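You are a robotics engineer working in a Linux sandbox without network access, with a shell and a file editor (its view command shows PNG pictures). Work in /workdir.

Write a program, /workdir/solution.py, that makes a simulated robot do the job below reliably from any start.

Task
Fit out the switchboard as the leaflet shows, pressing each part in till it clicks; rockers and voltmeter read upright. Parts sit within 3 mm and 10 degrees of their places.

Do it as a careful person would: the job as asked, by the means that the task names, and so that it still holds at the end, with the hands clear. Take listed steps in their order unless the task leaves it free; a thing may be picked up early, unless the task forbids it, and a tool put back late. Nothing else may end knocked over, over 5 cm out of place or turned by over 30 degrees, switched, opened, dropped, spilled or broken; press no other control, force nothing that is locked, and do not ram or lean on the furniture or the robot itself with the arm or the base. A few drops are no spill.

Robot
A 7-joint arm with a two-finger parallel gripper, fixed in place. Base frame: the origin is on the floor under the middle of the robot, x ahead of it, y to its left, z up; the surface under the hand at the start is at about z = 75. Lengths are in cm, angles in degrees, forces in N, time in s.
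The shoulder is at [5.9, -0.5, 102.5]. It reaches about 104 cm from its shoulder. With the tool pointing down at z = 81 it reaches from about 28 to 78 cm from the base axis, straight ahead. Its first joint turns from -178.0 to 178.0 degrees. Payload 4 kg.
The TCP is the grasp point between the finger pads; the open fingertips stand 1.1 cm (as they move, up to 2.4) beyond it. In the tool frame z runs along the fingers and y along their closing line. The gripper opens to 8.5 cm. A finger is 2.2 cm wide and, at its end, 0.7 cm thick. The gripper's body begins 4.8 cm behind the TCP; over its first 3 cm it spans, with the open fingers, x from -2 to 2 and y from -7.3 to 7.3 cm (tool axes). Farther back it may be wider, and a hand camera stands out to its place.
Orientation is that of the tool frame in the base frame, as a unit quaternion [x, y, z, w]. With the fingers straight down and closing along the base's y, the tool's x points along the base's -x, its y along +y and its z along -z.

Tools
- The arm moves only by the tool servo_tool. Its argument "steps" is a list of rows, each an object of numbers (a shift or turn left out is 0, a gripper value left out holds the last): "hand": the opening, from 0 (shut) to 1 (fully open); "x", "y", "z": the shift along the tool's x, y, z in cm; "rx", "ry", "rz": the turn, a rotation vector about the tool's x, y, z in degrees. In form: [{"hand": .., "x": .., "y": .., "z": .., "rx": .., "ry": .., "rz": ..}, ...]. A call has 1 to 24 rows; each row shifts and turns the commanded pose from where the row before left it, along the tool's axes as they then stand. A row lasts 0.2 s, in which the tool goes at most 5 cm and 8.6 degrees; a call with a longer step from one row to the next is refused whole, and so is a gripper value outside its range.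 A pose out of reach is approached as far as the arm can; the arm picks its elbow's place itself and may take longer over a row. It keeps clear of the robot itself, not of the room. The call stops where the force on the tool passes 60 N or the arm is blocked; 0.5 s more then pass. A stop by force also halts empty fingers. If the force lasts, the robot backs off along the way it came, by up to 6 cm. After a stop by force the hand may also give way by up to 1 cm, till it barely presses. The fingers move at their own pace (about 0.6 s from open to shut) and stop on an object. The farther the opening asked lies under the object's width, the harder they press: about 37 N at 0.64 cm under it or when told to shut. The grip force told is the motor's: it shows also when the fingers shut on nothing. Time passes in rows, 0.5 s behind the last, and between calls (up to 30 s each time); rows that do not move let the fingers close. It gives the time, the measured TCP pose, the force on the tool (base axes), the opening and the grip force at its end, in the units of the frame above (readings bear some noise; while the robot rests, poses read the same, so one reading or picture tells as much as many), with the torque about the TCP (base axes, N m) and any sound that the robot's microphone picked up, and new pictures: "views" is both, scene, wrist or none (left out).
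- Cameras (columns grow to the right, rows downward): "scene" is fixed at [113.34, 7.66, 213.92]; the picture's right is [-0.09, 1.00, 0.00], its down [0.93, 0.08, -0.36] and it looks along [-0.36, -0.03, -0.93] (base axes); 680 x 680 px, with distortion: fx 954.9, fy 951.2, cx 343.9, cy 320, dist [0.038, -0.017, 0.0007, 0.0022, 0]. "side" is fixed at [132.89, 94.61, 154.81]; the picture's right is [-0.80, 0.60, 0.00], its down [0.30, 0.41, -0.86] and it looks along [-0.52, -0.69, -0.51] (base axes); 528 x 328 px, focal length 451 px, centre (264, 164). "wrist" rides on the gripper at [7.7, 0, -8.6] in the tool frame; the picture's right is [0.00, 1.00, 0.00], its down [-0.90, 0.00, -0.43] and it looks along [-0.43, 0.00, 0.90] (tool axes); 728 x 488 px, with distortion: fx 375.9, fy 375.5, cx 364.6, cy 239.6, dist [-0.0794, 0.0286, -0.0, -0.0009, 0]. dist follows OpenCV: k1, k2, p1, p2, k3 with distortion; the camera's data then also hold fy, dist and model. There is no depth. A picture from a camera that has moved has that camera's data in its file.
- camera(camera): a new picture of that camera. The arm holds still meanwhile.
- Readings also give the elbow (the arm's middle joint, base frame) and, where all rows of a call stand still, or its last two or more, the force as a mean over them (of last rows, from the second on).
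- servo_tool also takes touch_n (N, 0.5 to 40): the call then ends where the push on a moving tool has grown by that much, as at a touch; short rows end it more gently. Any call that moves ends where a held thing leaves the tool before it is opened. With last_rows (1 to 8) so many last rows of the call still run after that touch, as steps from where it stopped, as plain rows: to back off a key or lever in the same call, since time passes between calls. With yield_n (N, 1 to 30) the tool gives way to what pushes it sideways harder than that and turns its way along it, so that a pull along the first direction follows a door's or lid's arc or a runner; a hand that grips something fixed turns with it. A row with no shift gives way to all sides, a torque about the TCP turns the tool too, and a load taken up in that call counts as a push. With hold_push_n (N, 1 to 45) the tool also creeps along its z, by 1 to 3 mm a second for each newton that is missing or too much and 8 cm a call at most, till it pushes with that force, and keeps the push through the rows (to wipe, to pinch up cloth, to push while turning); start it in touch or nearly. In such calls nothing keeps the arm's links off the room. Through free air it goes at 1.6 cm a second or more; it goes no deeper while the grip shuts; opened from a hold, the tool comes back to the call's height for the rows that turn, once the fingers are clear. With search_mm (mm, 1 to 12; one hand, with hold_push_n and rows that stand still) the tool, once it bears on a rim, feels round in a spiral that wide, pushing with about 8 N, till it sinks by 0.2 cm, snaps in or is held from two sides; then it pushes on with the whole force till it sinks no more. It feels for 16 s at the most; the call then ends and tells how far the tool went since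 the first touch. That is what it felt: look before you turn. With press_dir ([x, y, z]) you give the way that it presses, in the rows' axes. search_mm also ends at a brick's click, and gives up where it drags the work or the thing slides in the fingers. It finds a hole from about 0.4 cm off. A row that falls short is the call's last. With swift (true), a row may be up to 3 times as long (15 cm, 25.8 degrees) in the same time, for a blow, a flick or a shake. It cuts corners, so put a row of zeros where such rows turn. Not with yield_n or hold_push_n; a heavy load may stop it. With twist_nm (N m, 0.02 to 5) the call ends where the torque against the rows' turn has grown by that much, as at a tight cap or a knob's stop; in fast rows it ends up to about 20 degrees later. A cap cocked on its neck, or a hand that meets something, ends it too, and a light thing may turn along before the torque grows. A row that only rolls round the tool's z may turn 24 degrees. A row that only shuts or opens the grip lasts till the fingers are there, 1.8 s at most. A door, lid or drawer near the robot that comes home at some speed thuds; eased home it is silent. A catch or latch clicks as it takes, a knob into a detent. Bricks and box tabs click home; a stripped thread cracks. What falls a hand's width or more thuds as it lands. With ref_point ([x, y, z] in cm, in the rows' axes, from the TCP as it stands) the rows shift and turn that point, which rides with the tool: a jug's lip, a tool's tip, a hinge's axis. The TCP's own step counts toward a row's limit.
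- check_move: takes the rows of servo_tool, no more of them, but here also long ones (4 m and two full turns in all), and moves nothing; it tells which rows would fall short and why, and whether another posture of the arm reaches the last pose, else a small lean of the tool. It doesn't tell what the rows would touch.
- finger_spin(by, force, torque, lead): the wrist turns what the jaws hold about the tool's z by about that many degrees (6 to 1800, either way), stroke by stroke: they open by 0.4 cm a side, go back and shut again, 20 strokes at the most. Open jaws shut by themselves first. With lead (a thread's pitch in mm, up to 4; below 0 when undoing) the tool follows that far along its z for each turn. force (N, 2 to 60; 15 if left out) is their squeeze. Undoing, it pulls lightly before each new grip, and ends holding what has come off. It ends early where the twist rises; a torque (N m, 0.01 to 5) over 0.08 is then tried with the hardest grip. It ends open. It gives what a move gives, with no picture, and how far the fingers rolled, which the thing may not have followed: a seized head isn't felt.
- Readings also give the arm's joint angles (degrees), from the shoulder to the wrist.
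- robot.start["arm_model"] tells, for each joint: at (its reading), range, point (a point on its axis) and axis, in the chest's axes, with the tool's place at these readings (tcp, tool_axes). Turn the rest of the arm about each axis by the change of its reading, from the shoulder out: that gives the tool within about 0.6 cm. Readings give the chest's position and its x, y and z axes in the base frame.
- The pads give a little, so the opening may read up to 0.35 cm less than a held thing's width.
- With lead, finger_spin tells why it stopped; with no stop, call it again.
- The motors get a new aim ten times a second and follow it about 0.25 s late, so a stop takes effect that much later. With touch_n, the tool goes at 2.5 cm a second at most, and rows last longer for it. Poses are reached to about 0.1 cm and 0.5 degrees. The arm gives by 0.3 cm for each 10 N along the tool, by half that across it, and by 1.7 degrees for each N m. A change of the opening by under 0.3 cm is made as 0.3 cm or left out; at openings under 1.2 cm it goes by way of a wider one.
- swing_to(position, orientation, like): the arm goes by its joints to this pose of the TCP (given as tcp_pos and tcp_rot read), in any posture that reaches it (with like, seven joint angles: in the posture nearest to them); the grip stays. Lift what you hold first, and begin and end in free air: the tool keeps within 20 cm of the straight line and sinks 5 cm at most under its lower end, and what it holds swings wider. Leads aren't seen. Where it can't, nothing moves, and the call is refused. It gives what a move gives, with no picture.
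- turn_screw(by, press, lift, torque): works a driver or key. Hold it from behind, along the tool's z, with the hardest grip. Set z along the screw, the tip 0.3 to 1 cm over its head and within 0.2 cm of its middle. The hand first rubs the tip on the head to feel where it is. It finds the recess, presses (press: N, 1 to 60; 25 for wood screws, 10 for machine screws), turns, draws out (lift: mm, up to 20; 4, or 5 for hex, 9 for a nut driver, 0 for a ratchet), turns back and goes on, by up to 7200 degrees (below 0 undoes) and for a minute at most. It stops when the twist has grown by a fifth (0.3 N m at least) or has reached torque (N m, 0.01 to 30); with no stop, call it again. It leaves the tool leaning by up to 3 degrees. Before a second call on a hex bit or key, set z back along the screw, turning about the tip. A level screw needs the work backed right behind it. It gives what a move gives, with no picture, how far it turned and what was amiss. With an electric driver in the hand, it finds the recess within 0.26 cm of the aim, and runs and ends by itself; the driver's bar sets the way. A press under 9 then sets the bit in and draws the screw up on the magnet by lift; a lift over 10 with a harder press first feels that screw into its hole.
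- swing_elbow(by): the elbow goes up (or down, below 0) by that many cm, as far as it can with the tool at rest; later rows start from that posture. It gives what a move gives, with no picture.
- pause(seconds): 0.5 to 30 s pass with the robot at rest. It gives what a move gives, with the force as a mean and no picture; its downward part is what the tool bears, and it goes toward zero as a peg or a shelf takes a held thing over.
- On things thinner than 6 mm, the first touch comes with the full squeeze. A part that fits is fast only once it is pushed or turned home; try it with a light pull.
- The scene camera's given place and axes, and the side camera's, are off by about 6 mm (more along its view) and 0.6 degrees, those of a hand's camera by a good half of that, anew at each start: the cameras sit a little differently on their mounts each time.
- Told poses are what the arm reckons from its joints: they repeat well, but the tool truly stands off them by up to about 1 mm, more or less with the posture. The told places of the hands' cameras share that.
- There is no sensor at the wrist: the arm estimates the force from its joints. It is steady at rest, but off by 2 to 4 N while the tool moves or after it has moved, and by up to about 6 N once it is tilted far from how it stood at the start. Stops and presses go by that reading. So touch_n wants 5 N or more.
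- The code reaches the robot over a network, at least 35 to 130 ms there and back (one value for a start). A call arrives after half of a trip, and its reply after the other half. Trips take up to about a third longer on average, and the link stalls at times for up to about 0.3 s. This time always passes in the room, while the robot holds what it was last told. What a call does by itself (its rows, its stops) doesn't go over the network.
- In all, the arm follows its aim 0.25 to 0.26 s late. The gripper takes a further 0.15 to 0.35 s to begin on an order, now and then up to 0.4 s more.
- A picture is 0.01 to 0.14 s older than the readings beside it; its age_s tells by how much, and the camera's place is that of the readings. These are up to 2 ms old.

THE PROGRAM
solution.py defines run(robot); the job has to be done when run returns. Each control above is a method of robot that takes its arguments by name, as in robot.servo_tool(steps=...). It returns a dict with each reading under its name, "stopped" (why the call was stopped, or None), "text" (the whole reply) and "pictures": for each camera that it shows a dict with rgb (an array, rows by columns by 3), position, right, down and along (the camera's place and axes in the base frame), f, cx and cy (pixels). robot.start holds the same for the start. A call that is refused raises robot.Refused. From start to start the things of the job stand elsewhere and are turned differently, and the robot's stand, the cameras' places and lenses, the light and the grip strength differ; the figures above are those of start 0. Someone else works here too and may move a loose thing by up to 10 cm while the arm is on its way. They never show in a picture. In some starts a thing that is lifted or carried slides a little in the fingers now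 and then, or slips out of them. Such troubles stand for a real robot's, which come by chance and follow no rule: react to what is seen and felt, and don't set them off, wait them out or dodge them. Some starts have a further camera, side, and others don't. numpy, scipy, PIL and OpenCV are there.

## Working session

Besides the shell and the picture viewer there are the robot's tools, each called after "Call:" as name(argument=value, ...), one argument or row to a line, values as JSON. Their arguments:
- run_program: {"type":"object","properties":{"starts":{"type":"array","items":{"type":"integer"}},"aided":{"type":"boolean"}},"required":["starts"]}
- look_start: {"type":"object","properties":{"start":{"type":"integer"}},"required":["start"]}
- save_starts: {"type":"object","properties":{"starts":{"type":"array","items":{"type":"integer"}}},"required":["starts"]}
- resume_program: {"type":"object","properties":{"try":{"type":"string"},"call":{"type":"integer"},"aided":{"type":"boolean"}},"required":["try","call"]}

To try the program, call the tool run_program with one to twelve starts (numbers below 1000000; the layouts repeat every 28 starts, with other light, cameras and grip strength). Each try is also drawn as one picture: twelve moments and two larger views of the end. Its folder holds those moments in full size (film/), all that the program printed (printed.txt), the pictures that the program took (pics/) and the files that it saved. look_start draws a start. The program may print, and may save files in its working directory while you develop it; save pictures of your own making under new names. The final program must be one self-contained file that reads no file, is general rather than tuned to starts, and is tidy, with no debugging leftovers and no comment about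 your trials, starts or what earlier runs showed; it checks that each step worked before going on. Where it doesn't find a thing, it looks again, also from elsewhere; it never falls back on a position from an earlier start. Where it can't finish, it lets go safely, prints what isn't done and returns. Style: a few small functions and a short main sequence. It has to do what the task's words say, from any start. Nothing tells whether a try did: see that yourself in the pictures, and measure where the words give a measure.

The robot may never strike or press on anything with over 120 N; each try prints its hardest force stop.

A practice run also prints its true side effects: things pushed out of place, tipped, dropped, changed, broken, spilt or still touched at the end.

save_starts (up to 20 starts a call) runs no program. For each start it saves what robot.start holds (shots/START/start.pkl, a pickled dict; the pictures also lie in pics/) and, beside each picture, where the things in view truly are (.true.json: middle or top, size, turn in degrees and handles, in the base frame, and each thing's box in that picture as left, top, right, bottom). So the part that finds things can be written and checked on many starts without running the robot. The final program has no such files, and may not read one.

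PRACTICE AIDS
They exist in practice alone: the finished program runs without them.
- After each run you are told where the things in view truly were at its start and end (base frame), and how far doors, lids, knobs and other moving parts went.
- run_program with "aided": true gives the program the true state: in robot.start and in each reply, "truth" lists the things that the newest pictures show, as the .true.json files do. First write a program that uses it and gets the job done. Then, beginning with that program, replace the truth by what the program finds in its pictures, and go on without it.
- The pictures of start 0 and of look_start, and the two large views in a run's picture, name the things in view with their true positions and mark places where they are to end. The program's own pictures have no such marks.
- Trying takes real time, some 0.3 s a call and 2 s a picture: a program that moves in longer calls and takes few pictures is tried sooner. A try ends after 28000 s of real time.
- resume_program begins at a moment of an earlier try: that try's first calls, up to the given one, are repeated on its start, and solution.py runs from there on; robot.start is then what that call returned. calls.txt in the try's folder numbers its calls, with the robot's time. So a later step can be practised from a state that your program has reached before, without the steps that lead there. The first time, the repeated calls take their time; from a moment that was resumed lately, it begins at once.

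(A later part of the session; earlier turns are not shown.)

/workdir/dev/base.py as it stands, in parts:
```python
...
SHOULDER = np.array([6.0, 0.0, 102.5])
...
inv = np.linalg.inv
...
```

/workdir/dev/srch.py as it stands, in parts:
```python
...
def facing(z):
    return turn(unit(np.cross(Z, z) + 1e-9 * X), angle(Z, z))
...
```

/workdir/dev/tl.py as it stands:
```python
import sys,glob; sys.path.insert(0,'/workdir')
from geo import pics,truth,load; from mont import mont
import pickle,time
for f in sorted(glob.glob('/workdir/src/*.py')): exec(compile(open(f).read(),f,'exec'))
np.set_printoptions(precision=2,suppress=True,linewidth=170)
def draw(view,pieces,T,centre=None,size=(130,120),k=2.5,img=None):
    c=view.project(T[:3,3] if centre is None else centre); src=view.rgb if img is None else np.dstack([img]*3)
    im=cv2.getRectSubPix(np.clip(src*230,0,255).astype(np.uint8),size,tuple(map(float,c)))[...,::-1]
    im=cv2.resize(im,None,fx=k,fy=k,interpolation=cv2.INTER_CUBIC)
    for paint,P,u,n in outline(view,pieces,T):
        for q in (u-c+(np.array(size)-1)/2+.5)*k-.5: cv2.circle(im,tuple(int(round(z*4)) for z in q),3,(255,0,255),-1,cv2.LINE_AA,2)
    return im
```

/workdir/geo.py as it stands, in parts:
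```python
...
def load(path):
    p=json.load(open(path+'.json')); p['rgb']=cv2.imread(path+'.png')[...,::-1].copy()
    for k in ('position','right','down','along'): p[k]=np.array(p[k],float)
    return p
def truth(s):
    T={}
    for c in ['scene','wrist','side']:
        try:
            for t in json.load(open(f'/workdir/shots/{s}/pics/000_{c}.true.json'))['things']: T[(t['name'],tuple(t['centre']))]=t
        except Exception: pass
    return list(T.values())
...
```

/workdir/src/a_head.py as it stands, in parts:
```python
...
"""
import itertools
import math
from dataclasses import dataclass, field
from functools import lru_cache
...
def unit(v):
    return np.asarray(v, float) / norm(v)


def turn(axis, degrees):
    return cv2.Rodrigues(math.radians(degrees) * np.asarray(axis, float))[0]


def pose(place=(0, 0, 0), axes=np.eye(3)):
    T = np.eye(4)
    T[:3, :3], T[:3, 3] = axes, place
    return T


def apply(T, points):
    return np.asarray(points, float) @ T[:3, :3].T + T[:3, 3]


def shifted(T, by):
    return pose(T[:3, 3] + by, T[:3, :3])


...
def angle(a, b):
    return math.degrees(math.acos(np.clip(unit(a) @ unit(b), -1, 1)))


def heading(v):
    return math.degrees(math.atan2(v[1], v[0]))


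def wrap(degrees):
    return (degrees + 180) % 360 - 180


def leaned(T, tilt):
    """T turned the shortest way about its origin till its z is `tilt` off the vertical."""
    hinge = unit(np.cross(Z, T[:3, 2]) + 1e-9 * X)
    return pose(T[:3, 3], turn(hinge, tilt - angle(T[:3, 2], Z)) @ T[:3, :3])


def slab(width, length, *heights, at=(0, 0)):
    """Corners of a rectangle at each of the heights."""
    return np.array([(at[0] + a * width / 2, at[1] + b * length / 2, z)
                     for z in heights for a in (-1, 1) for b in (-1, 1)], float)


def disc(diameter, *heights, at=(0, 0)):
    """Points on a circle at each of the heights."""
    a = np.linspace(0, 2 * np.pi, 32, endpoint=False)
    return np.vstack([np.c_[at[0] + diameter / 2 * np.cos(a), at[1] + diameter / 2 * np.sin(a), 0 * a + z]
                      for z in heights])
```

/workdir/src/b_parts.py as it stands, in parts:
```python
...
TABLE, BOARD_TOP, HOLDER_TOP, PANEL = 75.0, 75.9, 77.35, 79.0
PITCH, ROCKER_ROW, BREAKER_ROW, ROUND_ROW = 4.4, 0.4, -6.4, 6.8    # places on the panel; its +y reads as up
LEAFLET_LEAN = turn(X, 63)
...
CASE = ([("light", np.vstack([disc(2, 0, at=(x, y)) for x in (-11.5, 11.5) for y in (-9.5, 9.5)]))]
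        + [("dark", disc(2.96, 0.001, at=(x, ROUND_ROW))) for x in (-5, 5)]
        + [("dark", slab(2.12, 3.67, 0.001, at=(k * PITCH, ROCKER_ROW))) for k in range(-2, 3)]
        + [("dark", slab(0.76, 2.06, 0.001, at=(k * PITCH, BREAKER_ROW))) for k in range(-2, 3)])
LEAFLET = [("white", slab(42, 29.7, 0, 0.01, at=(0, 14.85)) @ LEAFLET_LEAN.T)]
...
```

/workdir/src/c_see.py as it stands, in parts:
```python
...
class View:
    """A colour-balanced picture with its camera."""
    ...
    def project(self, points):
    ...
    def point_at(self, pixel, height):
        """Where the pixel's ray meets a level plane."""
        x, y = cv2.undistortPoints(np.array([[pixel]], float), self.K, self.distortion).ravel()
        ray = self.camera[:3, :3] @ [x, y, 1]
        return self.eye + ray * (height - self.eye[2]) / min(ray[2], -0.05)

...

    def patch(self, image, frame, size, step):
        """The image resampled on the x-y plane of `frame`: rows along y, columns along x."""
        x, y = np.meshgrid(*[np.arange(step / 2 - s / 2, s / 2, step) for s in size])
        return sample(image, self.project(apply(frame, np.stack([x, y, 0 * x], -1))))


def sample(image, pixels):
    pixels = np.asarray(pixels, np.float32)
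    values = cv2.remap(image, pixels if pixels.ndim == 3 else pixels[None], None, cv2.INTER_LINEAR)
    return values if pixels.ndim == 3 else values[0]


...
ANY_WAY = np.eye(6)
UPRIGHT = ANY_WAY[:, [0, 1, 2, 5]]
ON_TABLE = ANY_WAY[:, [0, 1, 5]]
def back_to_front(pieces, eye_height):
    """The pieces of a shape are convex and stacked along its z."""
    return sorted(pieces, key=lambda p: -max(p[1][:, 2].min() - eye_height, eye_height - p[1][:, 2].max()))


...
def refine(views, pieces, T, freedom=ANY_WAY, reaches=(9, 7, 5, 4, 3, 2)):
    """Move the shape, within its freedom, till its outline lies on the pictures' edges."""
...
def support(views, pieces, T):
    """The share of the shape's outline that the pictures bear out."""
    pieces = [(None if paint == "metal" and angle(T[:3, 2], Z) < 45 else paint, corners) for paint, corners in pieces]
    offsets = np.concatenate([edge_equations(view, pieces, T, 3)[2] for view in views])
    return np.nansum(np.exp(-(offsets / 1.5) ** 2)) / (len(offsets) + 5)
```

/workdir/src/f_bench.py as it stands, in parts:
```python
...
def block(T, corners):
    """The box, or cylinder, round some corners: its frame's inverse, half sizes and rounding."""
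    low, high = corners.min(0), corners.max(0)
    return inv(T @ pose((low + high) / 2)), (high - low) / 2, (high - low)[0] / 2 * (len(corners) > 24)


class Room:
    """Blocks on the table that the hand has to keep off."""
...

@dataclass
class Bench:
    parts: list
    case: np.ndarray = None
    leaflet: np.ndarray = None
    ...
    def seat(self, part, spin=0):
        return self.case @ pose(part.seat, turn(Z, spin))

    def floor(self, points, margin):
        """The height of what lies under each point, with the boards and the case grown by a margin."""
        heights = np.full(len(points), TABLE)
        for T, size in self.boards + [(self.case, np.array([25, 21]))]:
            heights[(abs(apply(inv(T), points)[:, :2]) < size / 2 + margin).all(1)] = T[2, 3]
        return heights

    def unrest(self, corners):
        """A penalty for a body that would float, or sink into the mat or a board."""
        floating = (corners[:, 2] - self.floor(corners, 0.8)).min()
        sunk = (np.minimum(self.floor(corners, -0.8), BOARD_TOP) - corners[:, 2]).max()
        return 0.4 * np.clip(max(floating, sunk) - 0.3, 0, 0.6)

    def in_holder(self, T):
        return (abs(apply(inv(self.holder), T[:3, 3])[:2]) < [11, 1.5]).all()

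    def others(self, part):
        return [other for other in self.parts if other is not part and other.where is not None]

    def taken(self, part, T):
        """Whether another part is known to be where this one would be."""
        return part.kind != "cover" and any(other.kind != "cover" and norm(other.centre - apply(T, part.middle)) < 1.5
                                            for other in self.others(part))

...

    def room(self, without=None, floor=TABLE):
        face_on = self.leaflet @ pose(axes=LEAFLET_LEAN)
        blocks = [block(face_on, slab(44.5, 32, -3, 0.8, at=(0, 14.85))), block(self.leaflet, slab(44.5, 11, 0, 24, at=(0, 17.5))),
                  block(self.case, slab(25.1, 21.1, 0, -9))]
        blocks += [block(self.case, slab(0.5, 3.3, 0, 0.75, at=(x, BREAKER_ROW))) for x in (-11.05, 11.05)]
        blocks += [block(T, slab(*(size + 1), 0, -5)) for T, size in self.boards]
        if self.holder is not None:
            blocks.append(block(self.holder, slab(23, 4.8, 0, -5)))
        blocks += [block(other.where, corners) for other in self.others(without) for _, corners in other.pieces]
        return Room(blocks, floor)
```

View /workdir/v/c.png

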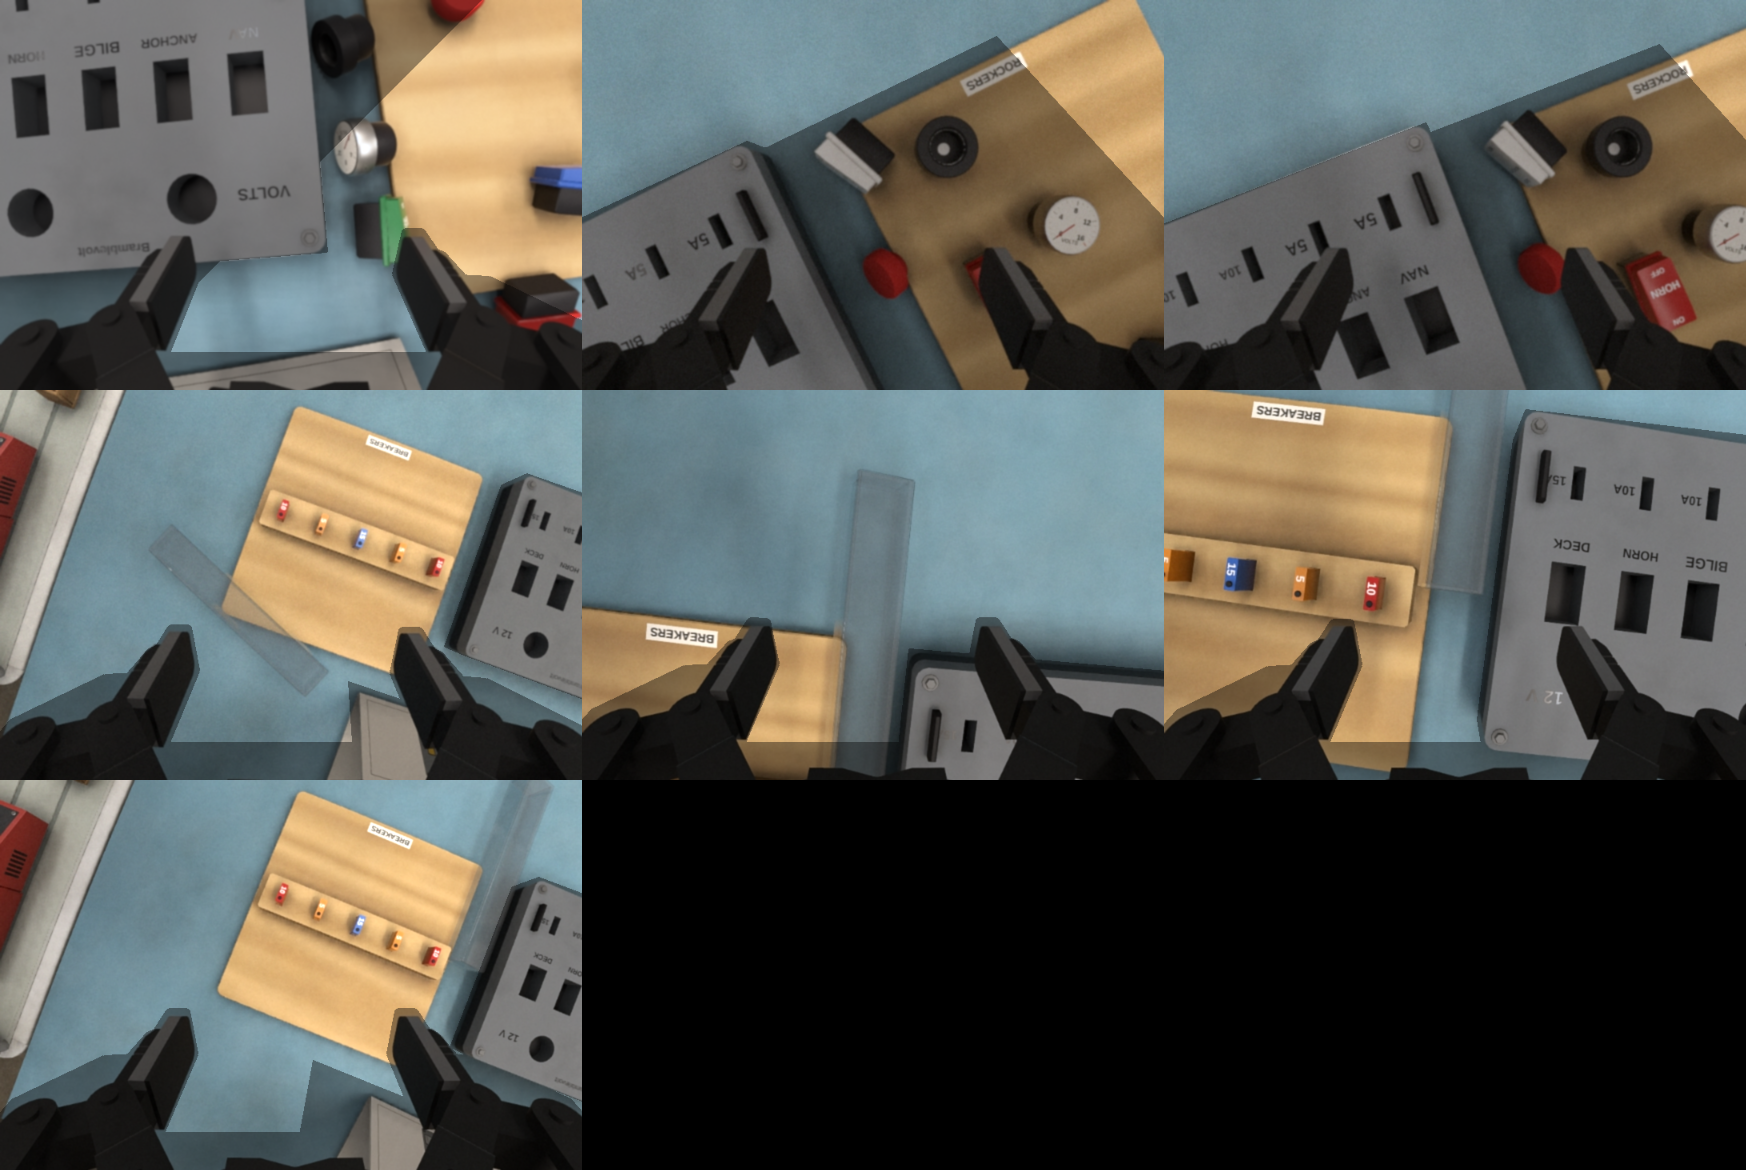

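```bash
cd /workdir && python - <<'E'
import re
s=open('src/a_head.py').read()
s=s.replace("import itertools\nimport math\n","import heapq\nimport itertools\nimport math\nfrom collections import namedtuple\n")
s=s[:s.index('def leaned')]+'''def facing(direction):
    """The shortest turn that takes the z axis to this direction."""
    return turn(unit(np.cross(Z, direction) + 1e-9 * X), angle(Z, direction))


'''+s[s.index('def slab'):]
open('src/a_head.py','w').write(s)

s=open('src/b_parts.py').read()
s=s[:s.index('@dataclass')]+'''# A way to take a part: the line the fingers close along, the width there, the points that the pads
# can bear on, and whether it will do to press the part in.
Grip = namedtuple("Grip", "axis width zone firm")


@dataclass(eq=False)
class Part:
    """A part's own origin lies where it comes to bear, and its z points out of its seat."""
    name: str
    kind: str
    pieces: list
    grips: list
    lying: list              # the directions in it that can point up while it lies on its side
    seat: tuple              # on the panel
    spins: tuple             # the turns about its z in which it may be seated
    where: np.ndarray = None
    readable: bool = True    # False while it is not known which way up it reads
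    seated: bool = False

    @property
    def corners(self):
        return np.vstack([corners for _, corners in self.pieces])

    @property
    def middle(self):
        return (self.corners.min(0) + self.corners.max(0)) / 2

    @property
    def centre(self):
        return apply(self.where, self.middle)

    @property
    def head(self):
        """The pieces that still show when it stands in a hole."""
        return [(paint, np.maximum(c, [-99, -99, 0])) for paint, c in self.pieces if c[:, 2].max() > 0]


def face(low, high):
    """Points spread evenly between two corners."""
    return np.array(list(itertools.product(*[np.unique(np.linspace(a, b, 7)) for a, b in zip(low, high)])))


def tipped(tilt, spins):
    return [turn(Z, spin) @ turn(Y, tilt) @ Z for spin in spins]


def round_part(name, pieces, lying, seat, spins):
    corners = np.vstack([c for _, c in pieces])
    low, (radius, _, top) = corners[:, 2].min(), corners.max(0)
    rim = face((0, -0.2, 0.1), (0, 0.2, top - 0.05))
    grips = [Grip(turn(Z, a) @ X, 2 * radius, rim @ turn(Z, a).T, True) for a in range(0, 180, 15)]
    grips.append(Grip(Z, top - low, face((-0.9, -0.9, 0), (0.9, 0.9, 0)) + (top + low) / 2 * Z, False))
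    return Part(name, name, pieces, grips, tipped(lying, range(0, 360, 15)), seat, spins)


def rocker(colour, slot):
    paddle = np.vstack([slab(2.25, 3.95, 0.34), slab(2.25, 0, 1.05, at=(0, -1.97)), slab(2.25, 0.7, 1.5, at=(0, 1.62))])
    pieces = [("black", slab(2.1, 3.56, -1.78, 0)), (colour, slab(2.5, 4.36, 0, 0.34)), (colour, paddle)]
    grips = [Grip(X, 2.4, face((0, -1, 0.3), (0, 1, 1.25)), True),
             Grip(Y, 4.3, face((-1.05, 0, 0), (1.05, 0, 0.9)), True),
             Grip(Z, 3.2, face((-1, -0.4, -0.15), (1, 1.7, -0.15)), False)]
    return Part(f"{colour} rocker", "rocker", pieces, grips, tipped(82, (0, 180)), (slot * PITCH, ROCKER_ROW, 0), (0,))


def breaker(colour, slot):
    grips = [Grip(X, 0.7, face((0, -0.95, 0.5), (0, 0.95, 1.8)), True), Grip(Y, 2.0, face((-0.3, 0, 0.5), (0.3, 0, 1.8)), True)]
    return Part(f"{colour} breaker", "breaker", [(colour, slab(0.7, 2, -1.45, 1.85))], grips, tipped(90, (0, 180)),
                (slot * PITCH, BREAKER_ROW, 0), (0, 180))


def cover():
    grips = [Grip(Y, 3.8, face((x - 1, 0, 1), (x + 1, 0, 2.7)), x == 0) for x in (0, -2, 2, -4, 4)]
    return Part("cover", "cover", [("dark", slab(23.3, 3.8, 0, 2.8))], grips, [], (0, BREAKER_ROW, 0), (0, 180))


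def leaflet_parts():
    """The parts in the leaflet's order, each with its place."""
    any_spin, body = tuple(range(0, 360, 15)), ("black", disc(2.86, -1.76, 0))
    dial = [body, ("metal", disc(3.7, 0, 1.2)), ("white", disc(3.5, 1.21))]
    return [round_part("voltmeter", dial, 76, (-5, ROUND_ROW, 0), (0,)),
            round_part("outlet", [body, ("black", disc(3.68, 0, 1.2))], 76, (5, ROUND_ROW, 0), any_spin),
            round_part("cap", [("red", disc(2.05, -0.85, 0)), ("red", disc(3.28, 0, 1.02))], 54, (5, ROUND_ROW, 1.2), any_spin),
            *[rocker(colour, k - 2) for k, colour in enumerate(["green", "white", "blue", "red", "yellow"])],
            *[breaker(colour, k - 2) for k, colour in enumerate(["orange", "orange", "red", "red", "blue"])],
            cover()]
'''
open('src/b_parts.py','w').write(s)

s=open('src/c_see.py').read()
s=s.replace('''    def patch(self, image, frame, size, step):
        """The image resampled on the x-y plane of `frame`: rows along y, columns along x."""
        x, y = np.meshgrid(*[np.arange(step / 2 - s / 2, s / 2, step) for s in size])
        return sample(image, self.project(apply(frame, np.stack([x, y, 0 * x], -1))))

''','''    def shown(self, paint, points):
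        """How much of the paint shows at these points in space."""
        return sample(self.paint(paint) * self.free, self.project(points))


def grid(frame, width, length, step):
    """Points on the x-y plane of a frame: rows along its y, columns along its x."""
    x, y = np.meshgrid(*[np.arange(step / 2 - side / 2, side / 2, step) for side in (width, length)])
    return apply(frame, np.stack([x, y, 0 * x], -1))

''')
open('src/c_see.py','w').write(s)

s=open('src/f_bench.py').read()
a=s.index('    def taken'); b=s.index('    def room')
s=s[:a]+s[b:]
s=s[:s.index('    def room')]+'''    def leaflet_blocks(self):
        face_on = self.leaflet @ pose(axes=LEAFLET_LEAN)
        return [block(face_on, slab(44.5, 32, -3, 0.8, at=(0, 14.85))), block(self.leaflet, slab(44.5, 11, 0, 24, at=(0, 17.5)))]

    def unexplained(self, view, points, on_case):
        """Whether the view of each point is free of the leaflet, the seated parts and, unless on it, the case."""
        blocks = self.leaflet_blocks() + [block(self.case, slab(25, 21, 0, -4))] * (not on_case)
        blocks += [block(part.where, 1.1 * corners) for part in self.parts if part.seated for _, corners in part.pieces]
        return ~Room(blocks).hides(view.eye, points)

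    def room(self, without=None, floor=TABLE):
        blocks = self.leaflet_blocks() + [block(self.case, slab(25.1, 21.1, 0, -9))]
        blocks += [block(self.case, slab(0.5, 3.3, 0, 0.75, at=(x, BREAKER_ROW))) for x in (-11.05, 11.05)]
        blocks += [block(T, slab(*(size + 1), 0, -5)) for T, size in self.boards]
        if self.holder is not None:
            blocks.append(block(self.holder, slab(23, 4.8, 0, -5)))
        blocks += [block(other.where, corners) for other in self.others(without) for _, corners in other.pieces]
        return Room(blocks, floor)
'''
s=s.replace('''

@dataclass
class Bench''','''
    def hides(self, eye, points):
        """Whether a block stands between the eye and each point."""
        hidden = np.zeros(points.shape[:-1], bool)
        for frame, half in zip(self.frames, self.halves):
            start = apply(frame, eye)
            way = apply(frame, points) - start + 1e-9
            a, b = (-half - start) / way, (half - start) / way
            hidden |= np.minimum(a, b).max(-1).clip(0) < np.maximum(a, b).min(-1).clip(None, 1)
        return hidden


@dataclass
class Bench''')
s=s.replace("return (abs(apply(inv(self.holder), T[:3, 3])[:2]) < [11, 1.5]).all()","return self.holder is not None and (abs(apply(inv(self.holder), point)[:2]) < [11, 1.8]).all()").replace("def in_holder(self, T)","def in_holder(self, point)")
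open('src/f_bench.py','w').write(s)
E
cat > src/d_find.py <<'E'


# ---------------------------------------------------------------- finding things

HALF_TURN = pose(axes=turn(Z, 180))
NEEDLE = 225    # where the voltmeter's needle rests when the dial reads upright
CASE_STENCIL = [(-1, slab(29, 25, 0)), (1, slab(25, 21, 0))] + [(-4, corners) for _, corners in CASE[1:]]
LEAFLET_STENCIL = [(-2, slab(50, 6, 0, at=(0, 1))), (1, slab(42, 4, 0, at=(0, 2)))]
HOLDER_STENCIL = [(1, slab(22, 3.4, 0))] + [(-3, slab(0.8, 2, 0, at=(k * PITCH, 0))) for k in range(-2, 3)]
COVER_STENCIL = [(-0.7, slab(27, 7.4, 0)), (1, slab(23.3, 4, 0))]

Fit = namedtuple("Fit", "score pose")


def best(fits):
    return max(fits, key=lambda fit: fit.score, default=Fit(0, None))


def best_fit(views, pieces, guesses, freedom, reaches=(7, 5, 4, 3, 2)):
    """The guess that the pictures bear out best once it is refined."""
    return best(Fit(support(views, pieces, T), T) for T in (refine(views, pieces, T, freedom, reaches) for T in guesses))


def peaks(chart, points, count, apart):
    """The highest values of a chart, and their points in space."""
    radius = round(apart / norm(points[0, 1] - points[0, 0]))
    for _ in range(count):
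        _, value, _, cell = cv2.minMaxLoc(chart)
        yield value, points[cell[::-1]]
        cv2.circle(chart, cell, radius, -1e9, -1)


def matches(chart, points, stencil, yaws, count):
    """Level poses, best first, where a stencil of weighted areas takes in the most of a chart."""
    step, found, kept = norm(points[0, 1] - points[0, 0]), [], []
    reach = math.ceil(norm(stencil[0][1], axis=1).max() / step)
    for yaw in yaws:
        kernel = np.zeros((2 * reach + 1,) * 2, np.float32)
        for weight, corners in stencil:
            cells = (corners @ turn(Z, yaw).T)[:, :2] / step + reach
            cv2.fillConvexPoly(kernel, cv2.convexHull(cells.round().astype(np.int32)), weight)
        scores = cv2.filter2D(chart, -1, kernel, borderType=cv2.BORDER_CONSTANT)
        found += [Fit(score, pose(point, turn(Z, yaw))) for score, point in peaks(scores, points, count, 4)]
    for score, T in sorted(found, key=lambda fit: -fit.score):
        if score > 0 and len(kept) < count and all(norm(T[:3, 3] - other[:3, 3]) > 4 for other in kept):
            kept.append(T)
    return kept


def find_case(view):
    points = grid(pose(view.point_at(view.K[:2, 2], PANEL)), 130, 130, 0.4)
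    guesses = matches(view.shown("white", points), points, CASE_STENCIL, range(0, 360, 4), 2)
    return best_fit([view], CASE, guesses + [T @ HALF_TURN for T in guesses], ON_TABLE)


def find_leaflet(view, case):
    """It stands between the robot and the case, and faces the case."""
    points = grid(pose([*0.7 * case[:2, 3], TABLE + 0.2]), 90, 90, 0.4)
    yaws = heading(case[:3, 3]) + 90 + np.arange(-45, 46, 3)
    return best_fit([view], LEAFLET, matches(view.shown("white", points), points, LEAFLET_STENCIL, yaws, 2), ON_TABLE)


def find_boards(view, case):
    """The pose and size of the top of each wooden board."""
    points = grid(pose([*case[:2, 3], BOARD_TOP]), 110, 110, 0.25)
    wood = cv2.morphologyEx((view.shown("wood", points) > 0.5).astype(np.uint8), cv2.MORPH_OPEN, np.ones((3, 3)))
    for contour in cv2.findContours(wood, cv2.RETR_EXTERNAL, cv2.CHAIN_APPROX_SIMPLE)[0]:
        if cv2.contourArea(contour) * 0.25 ** 2 > 150:
            middle, sides, yaw = cv2.minAreaRect(points[contour[:, 0, 1], contour[:, 0, 0], :2].astype(np.float32))
            yield pose([*middle, BOARD_TOP], turn(Z, yaw)), np.array(sides)


def find_holder(view, boards):
    """The ridge along the middle of a board in which the breakers stand in a row."""
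    fits = []
    for board, _ in boards:
        points = grid(pose([*board[:2, 3], HOLDER_TOP + 1]), 28, 28, 0.2)
        chart = view.shown("wood", points) - view.shown("orange", points)
        for T in matches(chart, points, HOLDER_STENCIL, heading(board[:3, 0]) + np.array([0, 90]), 1):
            slots = view.shown("wood", apply(T, [(k * PITCH, 0, 0) for k in range(-2, 3)]))
            fits.append(Fit(-slots.mean() - 0.1 * norm(T[:2, 3] - board[:2, 3]), shifted(T, -Z)))
    return best(fits).pose


def find_spots(view, case):
    """Free places on the mat within easy reach, each with its free radius."""
    points = grid(pose([*SHOULDER[:2], TABLE]), 170, 170, 0.5)
    room = 0.5 * cv2.distanceTransform((view.shown("mat", points) > 0.5).astype(np.uint8), cv2.DIST_L2, 5)
    merit = (np.minimum(room, 14) - 0.5 * abs(norm(points[..., :2] - SHOULDER[:2], axis=2) - 50)
             - 0.3 * norm(points - case[:3, 3], axis=2) - 1e3 * (room < 6))
    return [(point, room[tuple(np.argwhere((points == point).all(2))[0])])
            for value, point in peaks(merit, points, 16, 7) if value > -500]


@lru_cache(maxsize=None)
def looks(part):
    """The part's turns, and how it looks from afar in each: 6 cm square, its head's paint and its black apart."""
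    spins = range(0, 360, 24) if part.kind in ("rocker", "breaker") else [0]
    heights = np.linspace(1, -1, 64 if len(spins) > 1 else 160)
    turns = [facing(turn(Z, 137.5 * k) @ [math.sqrt(1 - z * z), 0, z]) @ turn(Z, spin)
             for k, z in enumerate(heights) for spin in spins]
    middle, images = part.pieces[-1][1].mean(0), []
    for R in turns:
        image = np.zeros((144, 144, 3), np.uint8)
        for paint, corners in back_to_front(part.pieces, 1000 * R[2, 2]):
            cells = (((corners - middle) @ R.T)[:, :2] * 24 + 71.5).round().astype(np.int32)
            cv2.fillConvexPoly(image, cv2.convexHull(cells), (0, 255, 0) if paint == "black" else (255, 0, 0))
        images.append(cv2.resize(image, (36, 36), interpolation=cv2.INTER_AREA)[..., :2].transpose(2, 0, 1).ravel())
    return np.array(turns), np.array(images, np.float32), middle


def attitudes(view, part, spot, floor):
    """A few unlike poses in which the part would look as the picture does at the spot."""
    turns, images, middle = looks(part)
    frame = pose(spot, facing(unit(view.eye - spot)))
    points = grid(frame, 9, 9, 1 / 6)
    seen = sample(view.free, view.project(points))
    paints = np.stack([2 * view.shown(paint, points) - seen for paint in (part.pieces[-1][0], "black")])
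    scores = np.lib.stride_tricks.sliding_window_view(paints, (2, 36, 36)).reshape(19 * 19, -1) @ images.T
    telling = (1, 2) if part.kind in ("rocker", "breaker") else (2,)
    kept = []
    for k in np.argsort(-scores.max(0))[:60]:
        R = frame[:3, :3] @ turns[k]
        if len(kept) < 5 and all(max(angle(R[:, i], T[:3, i]) for i in telling) > 35 for T in kept):
            row, column = divmod(scores[:, k].argmax(), 19)
            T = pose(apply(frame, [(column - 9) / 6, (row - 9) / 6, 0]) - R @ middle, R)
            ray = view.eye - T[:3, 3]
            kept.append(shifted(T, ray * (floor - apply(T, part.corners)[:, 2].min()) / ray[2]))
    return kept


def settle(bench, views, part, T, reaches=(9, 7, 5, 4, 3, 2)):
    """The part's pose refined from T. It has to rest on something, and most likely does so squarely."""
    if part.kind == "breaker" and bench.in_holder(T[:3, 3]) and angle(T[:3, 2], Z) < 1:
        fit = best_fit(views, part.head, [T], ON_TABLE, reaches)
        return Fit(fit.score + 0.3, fit.pose)
    T = refine(views, part.pieces, T, ANY_WAY, reaches)
    fits = [Fit(0, T)]
    up = T[:3, :3] @ max([Z] + part.lying, key=lambda up: T[2, :3] @ up)
    if angle(up, Z) < 20:
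        pivot = pose(apply(T, part.pieces[-1][1].mean(0)))
        square = refine(views, part.pieces, pivot @ pose(axes=facing(up).T) @ inv(pivot) @ T, UPRIGHT, reaches[-3:])
        fits.append(Fit(0.07, square))
    return best(Fit(bonus + support(views, part.pieces, T) - bench.unrest(apply(T, part.corners)), T) for bonus, T in fits)


def cover_sightings(bench, views, part, points, allowed):
    chart = np.mean([view.shown("clear", points) for view in views], axis=0) * allowed
    for T in matches(chart, points, COVER_STENCIL, range(0, 180, 4), 2):
        leanings = [T @ pose([x, 0, -0.7], turn(X, roll)) @ pose([0, 0, -1.4]) for roll in (0, -16, 16) for x in (0, -1, 1)]
        yield best(settle(bench, views, part, guess, (12, 9, 6, 4, 3, 2)) for guess in leanings)


def sightings(bench, views, part, centre, size, on_case=False):
    """Fits of whatever looks like the part within a square round the centre."""
    view, size = views[0], size + 24 * (part.kind == "cover")
    points = grid(pose([*centre[:2], (PANEL if on_case else BOARD_TOP) + 1.7]), size, size, 0.25)
    allowed = bench.unexplained(view, points, on_case)
    if part.kind == "cover":
        yield from cover_sightings(bench, views, part, points, allowed)
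        return
    for paint in ["white", "black"] if part.kind == "voltmeter" else [part.pieces[-1][0]]:
        chart = cv2.blur(view.shown(paint, points) * allowed, (4, 4) if part.kind == "breaker" else (7, 7))
        for share, spot in peaks(chart, points, 9 if paint == "black" else 5, 2.8):
            if share < 0.25:
                break
            guesses = attitudes(view, part, spot, bench.floor(spot[None], 0)[0])
            if part.kind == "breaker" and bench.in_holder(spot):
                guesses = [pose([*view.point_at(view.project(spot), HOLDER_TOP + 1.3)[:2], HOLDER_TOP], bench.holder[:3, :3])]
            fit = best(settle(bench, views, part, T) for T in guesses)
            if part.kind == "rocker":
                fit = best([fit, settle(bench, views, part, fit.pose @ HALF_TURN, (5, 4, 3, 2))])
            yield fit


def update_parts(bench, views, parts, centre, size, least, on_case=False):
    """Give each of the parts the place that suits it best, no two the same. Returns those that were seen."""
    claims, seen = [], []
    for part in parts:
        for score, T in sightings(bench, views, part, centre, size, on_case):
            stayed = part.where is not None and norm(apply(T, part.middle) - part.centre) < 1.5
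            if score > least:
                claims.append((score + 0.05 * stayed + 0.3 * stayed * (part.kind == "breaker"), part, T))
    for _, part, T in sorted(claims, key=lambda claim: -claim[0]):
        if part not in seen and all(norm(apply(T, part.middle) - other.centre) > 2.3 for other in seen):
            part.where = T
            seen.append(part)
    for other in bench.others(None):
        if other not in seen and not other.seated and any(norm(other.centre - part.centre) < 2.3 for part in seen):
            other.where = None
    return seen


def needle_turn(views, T):
    """How far the voltmeter's dial is turned from T, by its red needle; None if that does not show."""
    turns, radii = np.arange(0, 360, 2), np.linspace(0.5, 1.25, 8)
    rays = np.array([[turn(Z, NEEDLE + a) @ [r, 0, 1.23] for r in radii] for a in turns])
    colour = np.mean([sample(view.rgb, view.project(apply(T, rays))) for view in views], axis=(0, 2))
    redness = colour[:, 0] - colour[:, 1]
    redness -= np.median(redness)
    reddest = turns[redness.argmax()]
    return reddest if redness.max() > max(0.015, 2 * redness[abs(wrap(turns - reddest)) > 30].max()) else None


def lettering_turn(views, T):
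    """0 or 180: a rocker's name stands just below its middle, with a blank above; None if that does not show."""
    ink = np.zeros(2)
    for view in views:
        bands = [view.project(grid(T @ pose([0, y, 1.27 + 0.13 * y]), 1.7, 0.6, 0.05)) for y in (-0.45, 0.45)]
        if min(sample(view.free, band).min() for band in bands) > 0.9:
            ink += [abs(np.diff(sample(view.rgb, band).mean(2), axis=1)).mean() for band in bands]
    return 180 * ink.argmax() if ink.max() > 1.6 * ink.min() + 0.002 else None


def read_way_up(views, part):
    """Turn the part's pose to the way that its face reads, if that matters and can be seen."""
    reader = {"voltmeter": needle_turn, "rocker": lettering_turn}.get(part.kind)
    facing_us = [view for view in views if angle(view.eye - part.centre, part.where[:3, 2]) < 50]
    spin = 0 if reader is None else reader(facing_us, part.where) if facing_us else None
    part.readable = spin is not None
    if spin:
        part.where = part.where @ pose(axes=turn(Z, spin))
        if part.kind == "rocker":
            part.where = refine(views, part.pieces, part.where, UPRIGHT if part.where[2, 2] > 0.999 else ANY_WAY, (4, 3, 2))
E
cat > dev/t2.py <<'E'
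exec(open('/workdir/dev/tl.py').read())
import os
TN={'voltmeter':'round voltmeter','outlet':'black power outlet','cap':'red outlet cap','cover':'clear breaker cover'}
def scene_bench(s):
    v=View(load(f'shots/{s}/pics/000_scene')); T={t['name']:t for t in truth(s)}
    sc,C=find_case(v); c=T['switchboard case']; Ct=pose([*c['centre'][:2],79],turn(Z,c['yaw'])); v.camera=Ct@inv(C)@v.told
    b=Bench(leaflet_parts(),Ct,find_leaflet(v,Ct).pose,None,list(find_boards(v,Ct))); b.holder=find_holder(v,b.boards); b.spots=find_spots(v,Ct)
    return v,b,T
if __name__=='__main__':
  for s in sorted(int(d) for d in os.listdir('shots'))[int(sys.argv[1])::int(sys.argv[2])]:
    t0=time.time(); v,b,T=scene_bench(s)
    seen=update_parts(b,[v],b.parts,b.case[:3,3],110,0.35)
    out=[]
    for p in b.parts:
        ts=[t for t in truth(s) if t['name']==TN.get(p.name,p.name)]
        if p.where is None: out.append(p.name+':none'+('' if ts else '(hidden)'))
        elif ts:
            d=min(norm((p.centre-t['centre'])[:2]) for t in ts)
            if d>1.5: out.append(f'{p.name}:{d:.1f}')
    h=norm(b.holder[:2,3]-T['blue breaker']['centre'][:2])
    print(s,'holder %.1f'%h,len(b.spots),out,round(time.time()-t0))
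E
(python dev/t2.py 0 2 > /tmp/o0 2>&1 &) ; OMP_NUM_THREADS=1 python dev/t2.py 1 2 > /tmp/o1 2>&1; sleep 15; sort -n /tmp/o0 /tmp/o1
```

```text
Still running in the background as job /tmp/bash_jobs.1000/feeaf08dead7 (pid 2502).bash:  2509 Killed                     OMP_NUM_THREADS=1 python dev/t2.py 1 2 > /tmp/o1 2>&1
```

```bash
cd /workdir; kill -- -$(cat /tmp/bash_jobs.1000/feeaf08dead7/pid); pkill -f t2.py; cat /tmp/o0 /tmp/o1; free -m
```

```text
               total        used        free      shared  buff/cache   available
Mem:            3984         297        3745          13         131        3687
Swap:              0           0           0
```

```bash
cd /workdir && python - <<'E'
s=open('src/d_find.py').read()
s=s.replace('''def looks(part):
    """The part's turns, and how it looks from afar in each: 6 cm square, its head's paint and its black apart."""
    spins = range(0, 360, 24) if part.kind in ("rocker", "breaker") else [0]''','''def looks(kind):
    """A part's turns, and how it looks from afar in each: 6 cm square, its head's paint and its black apart."""
    part, spins = one_of(kind), range(0, 360, 24) if kind in ("rocker", "breaker") else [0]''').replace("= looks(part)","= looks(part.kind)")
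open('src/d_find.py','w').write(s)
s=open('src/b_parts.py').read()
s+='''

def one_of(kind):
    return next(part for part in leaflet_parts() if part.kind == kind)
'''
open('src/b_parts.py','w').write(s)
s=open('dev/tl.py').read()
s="import os; os.environ['OMP_NUM_THREADS']=os.environ['OPENBLAS_NUM_THREADS']='1'\n"+s+"\ncv2.setNumThreads(1)\n"
open('dev/tl.py','w').write(s)
E
timeout 200 python -m cProfile -s cumtime dev/t2.py 0 32 | head -32 | cut -c1-150
```

```text
0 holder 0.2 16 ['outlet:42.1', 'white rocker:none'] 9
32 holder 0.2 16 ['outlet:41.6'] 8
         6217236 function calls (6188574 primitive calls) in 17.868 seconds

   Ordered by: cumulative time

   ncalls  tottime  percall  cumtime  percall filename:lineno(function)
    388/1    0.005    0.000   17.876   17.876 {built-in method builtins.exec}
        1    0.001    0.001   17.876   17.876 t2.py:1(<module>)
        2    0.003    0.001   14.566    7.283 d_find.py:176(update_parts)
      166    0.006    0.000   14.552    0.088 d_find.py:154(sightings)
23886/10468    0.014    0.000    9.143    0.001 {built-in method builtins.max}
  812/210    0.002    0.000    9.019    0.043 d_find.py:15(best)
      635    0.011    0.000    8.616    0.014 d_find.py:132(settle)
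     5071    0.296    0.000    7.980    0.002 c_see.py:174(edge_equations)
      802    0.063    0.000    7.832    0.010 c_see.py:196(refine)
      700    0.002    0.000    7.685    0.011 d_find.py:170(<genexpr>)
    16281    0.843    0.000    4.048    0.000 c_see.py:124(outline)
       10    0.032    0.003    2.896    0.290 d_find.py:33(matches)
      340    2.766    0.008    2.766    0.008 {filter2D}
       56    0.003    0.000    2.694    0.048 __init__.py:1(<module>)
    56534    1.883    0.000    2.664    0.000 c_see.py:66(project)
        6    0.001    0.000    2.386    0.398 d_find.py:147(cover_sightings)
        2    0.000    0.000    2.180    1.090 t2.py:4(scene_bench)
   174237    2.036    0.000    2.036    0.000 {method 'reduce' of 'numpy.ufunc' objects}
    11210    0.889    0.000    2.032    0.000 c_see.py:158(nearest_edges)
       28    0.001    0.000    1.935    0.069 f_bench.py:76(unexplained)
       28    0.377    0.013    1.926    0.069 f_bench.py:30(hides)
      134    1.041    0.008    1.821    0.014 d_find.py:112(attitudes)
        2    0.000    0.000    1.555    0.777 d_find.py:50(find_case)
     1373    0.005    0.000    1.304    0.001 d_find.py:144(<genexpr>)
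      802    0.014    0.000    1.252    0.002 c_see.py:205(support)
```

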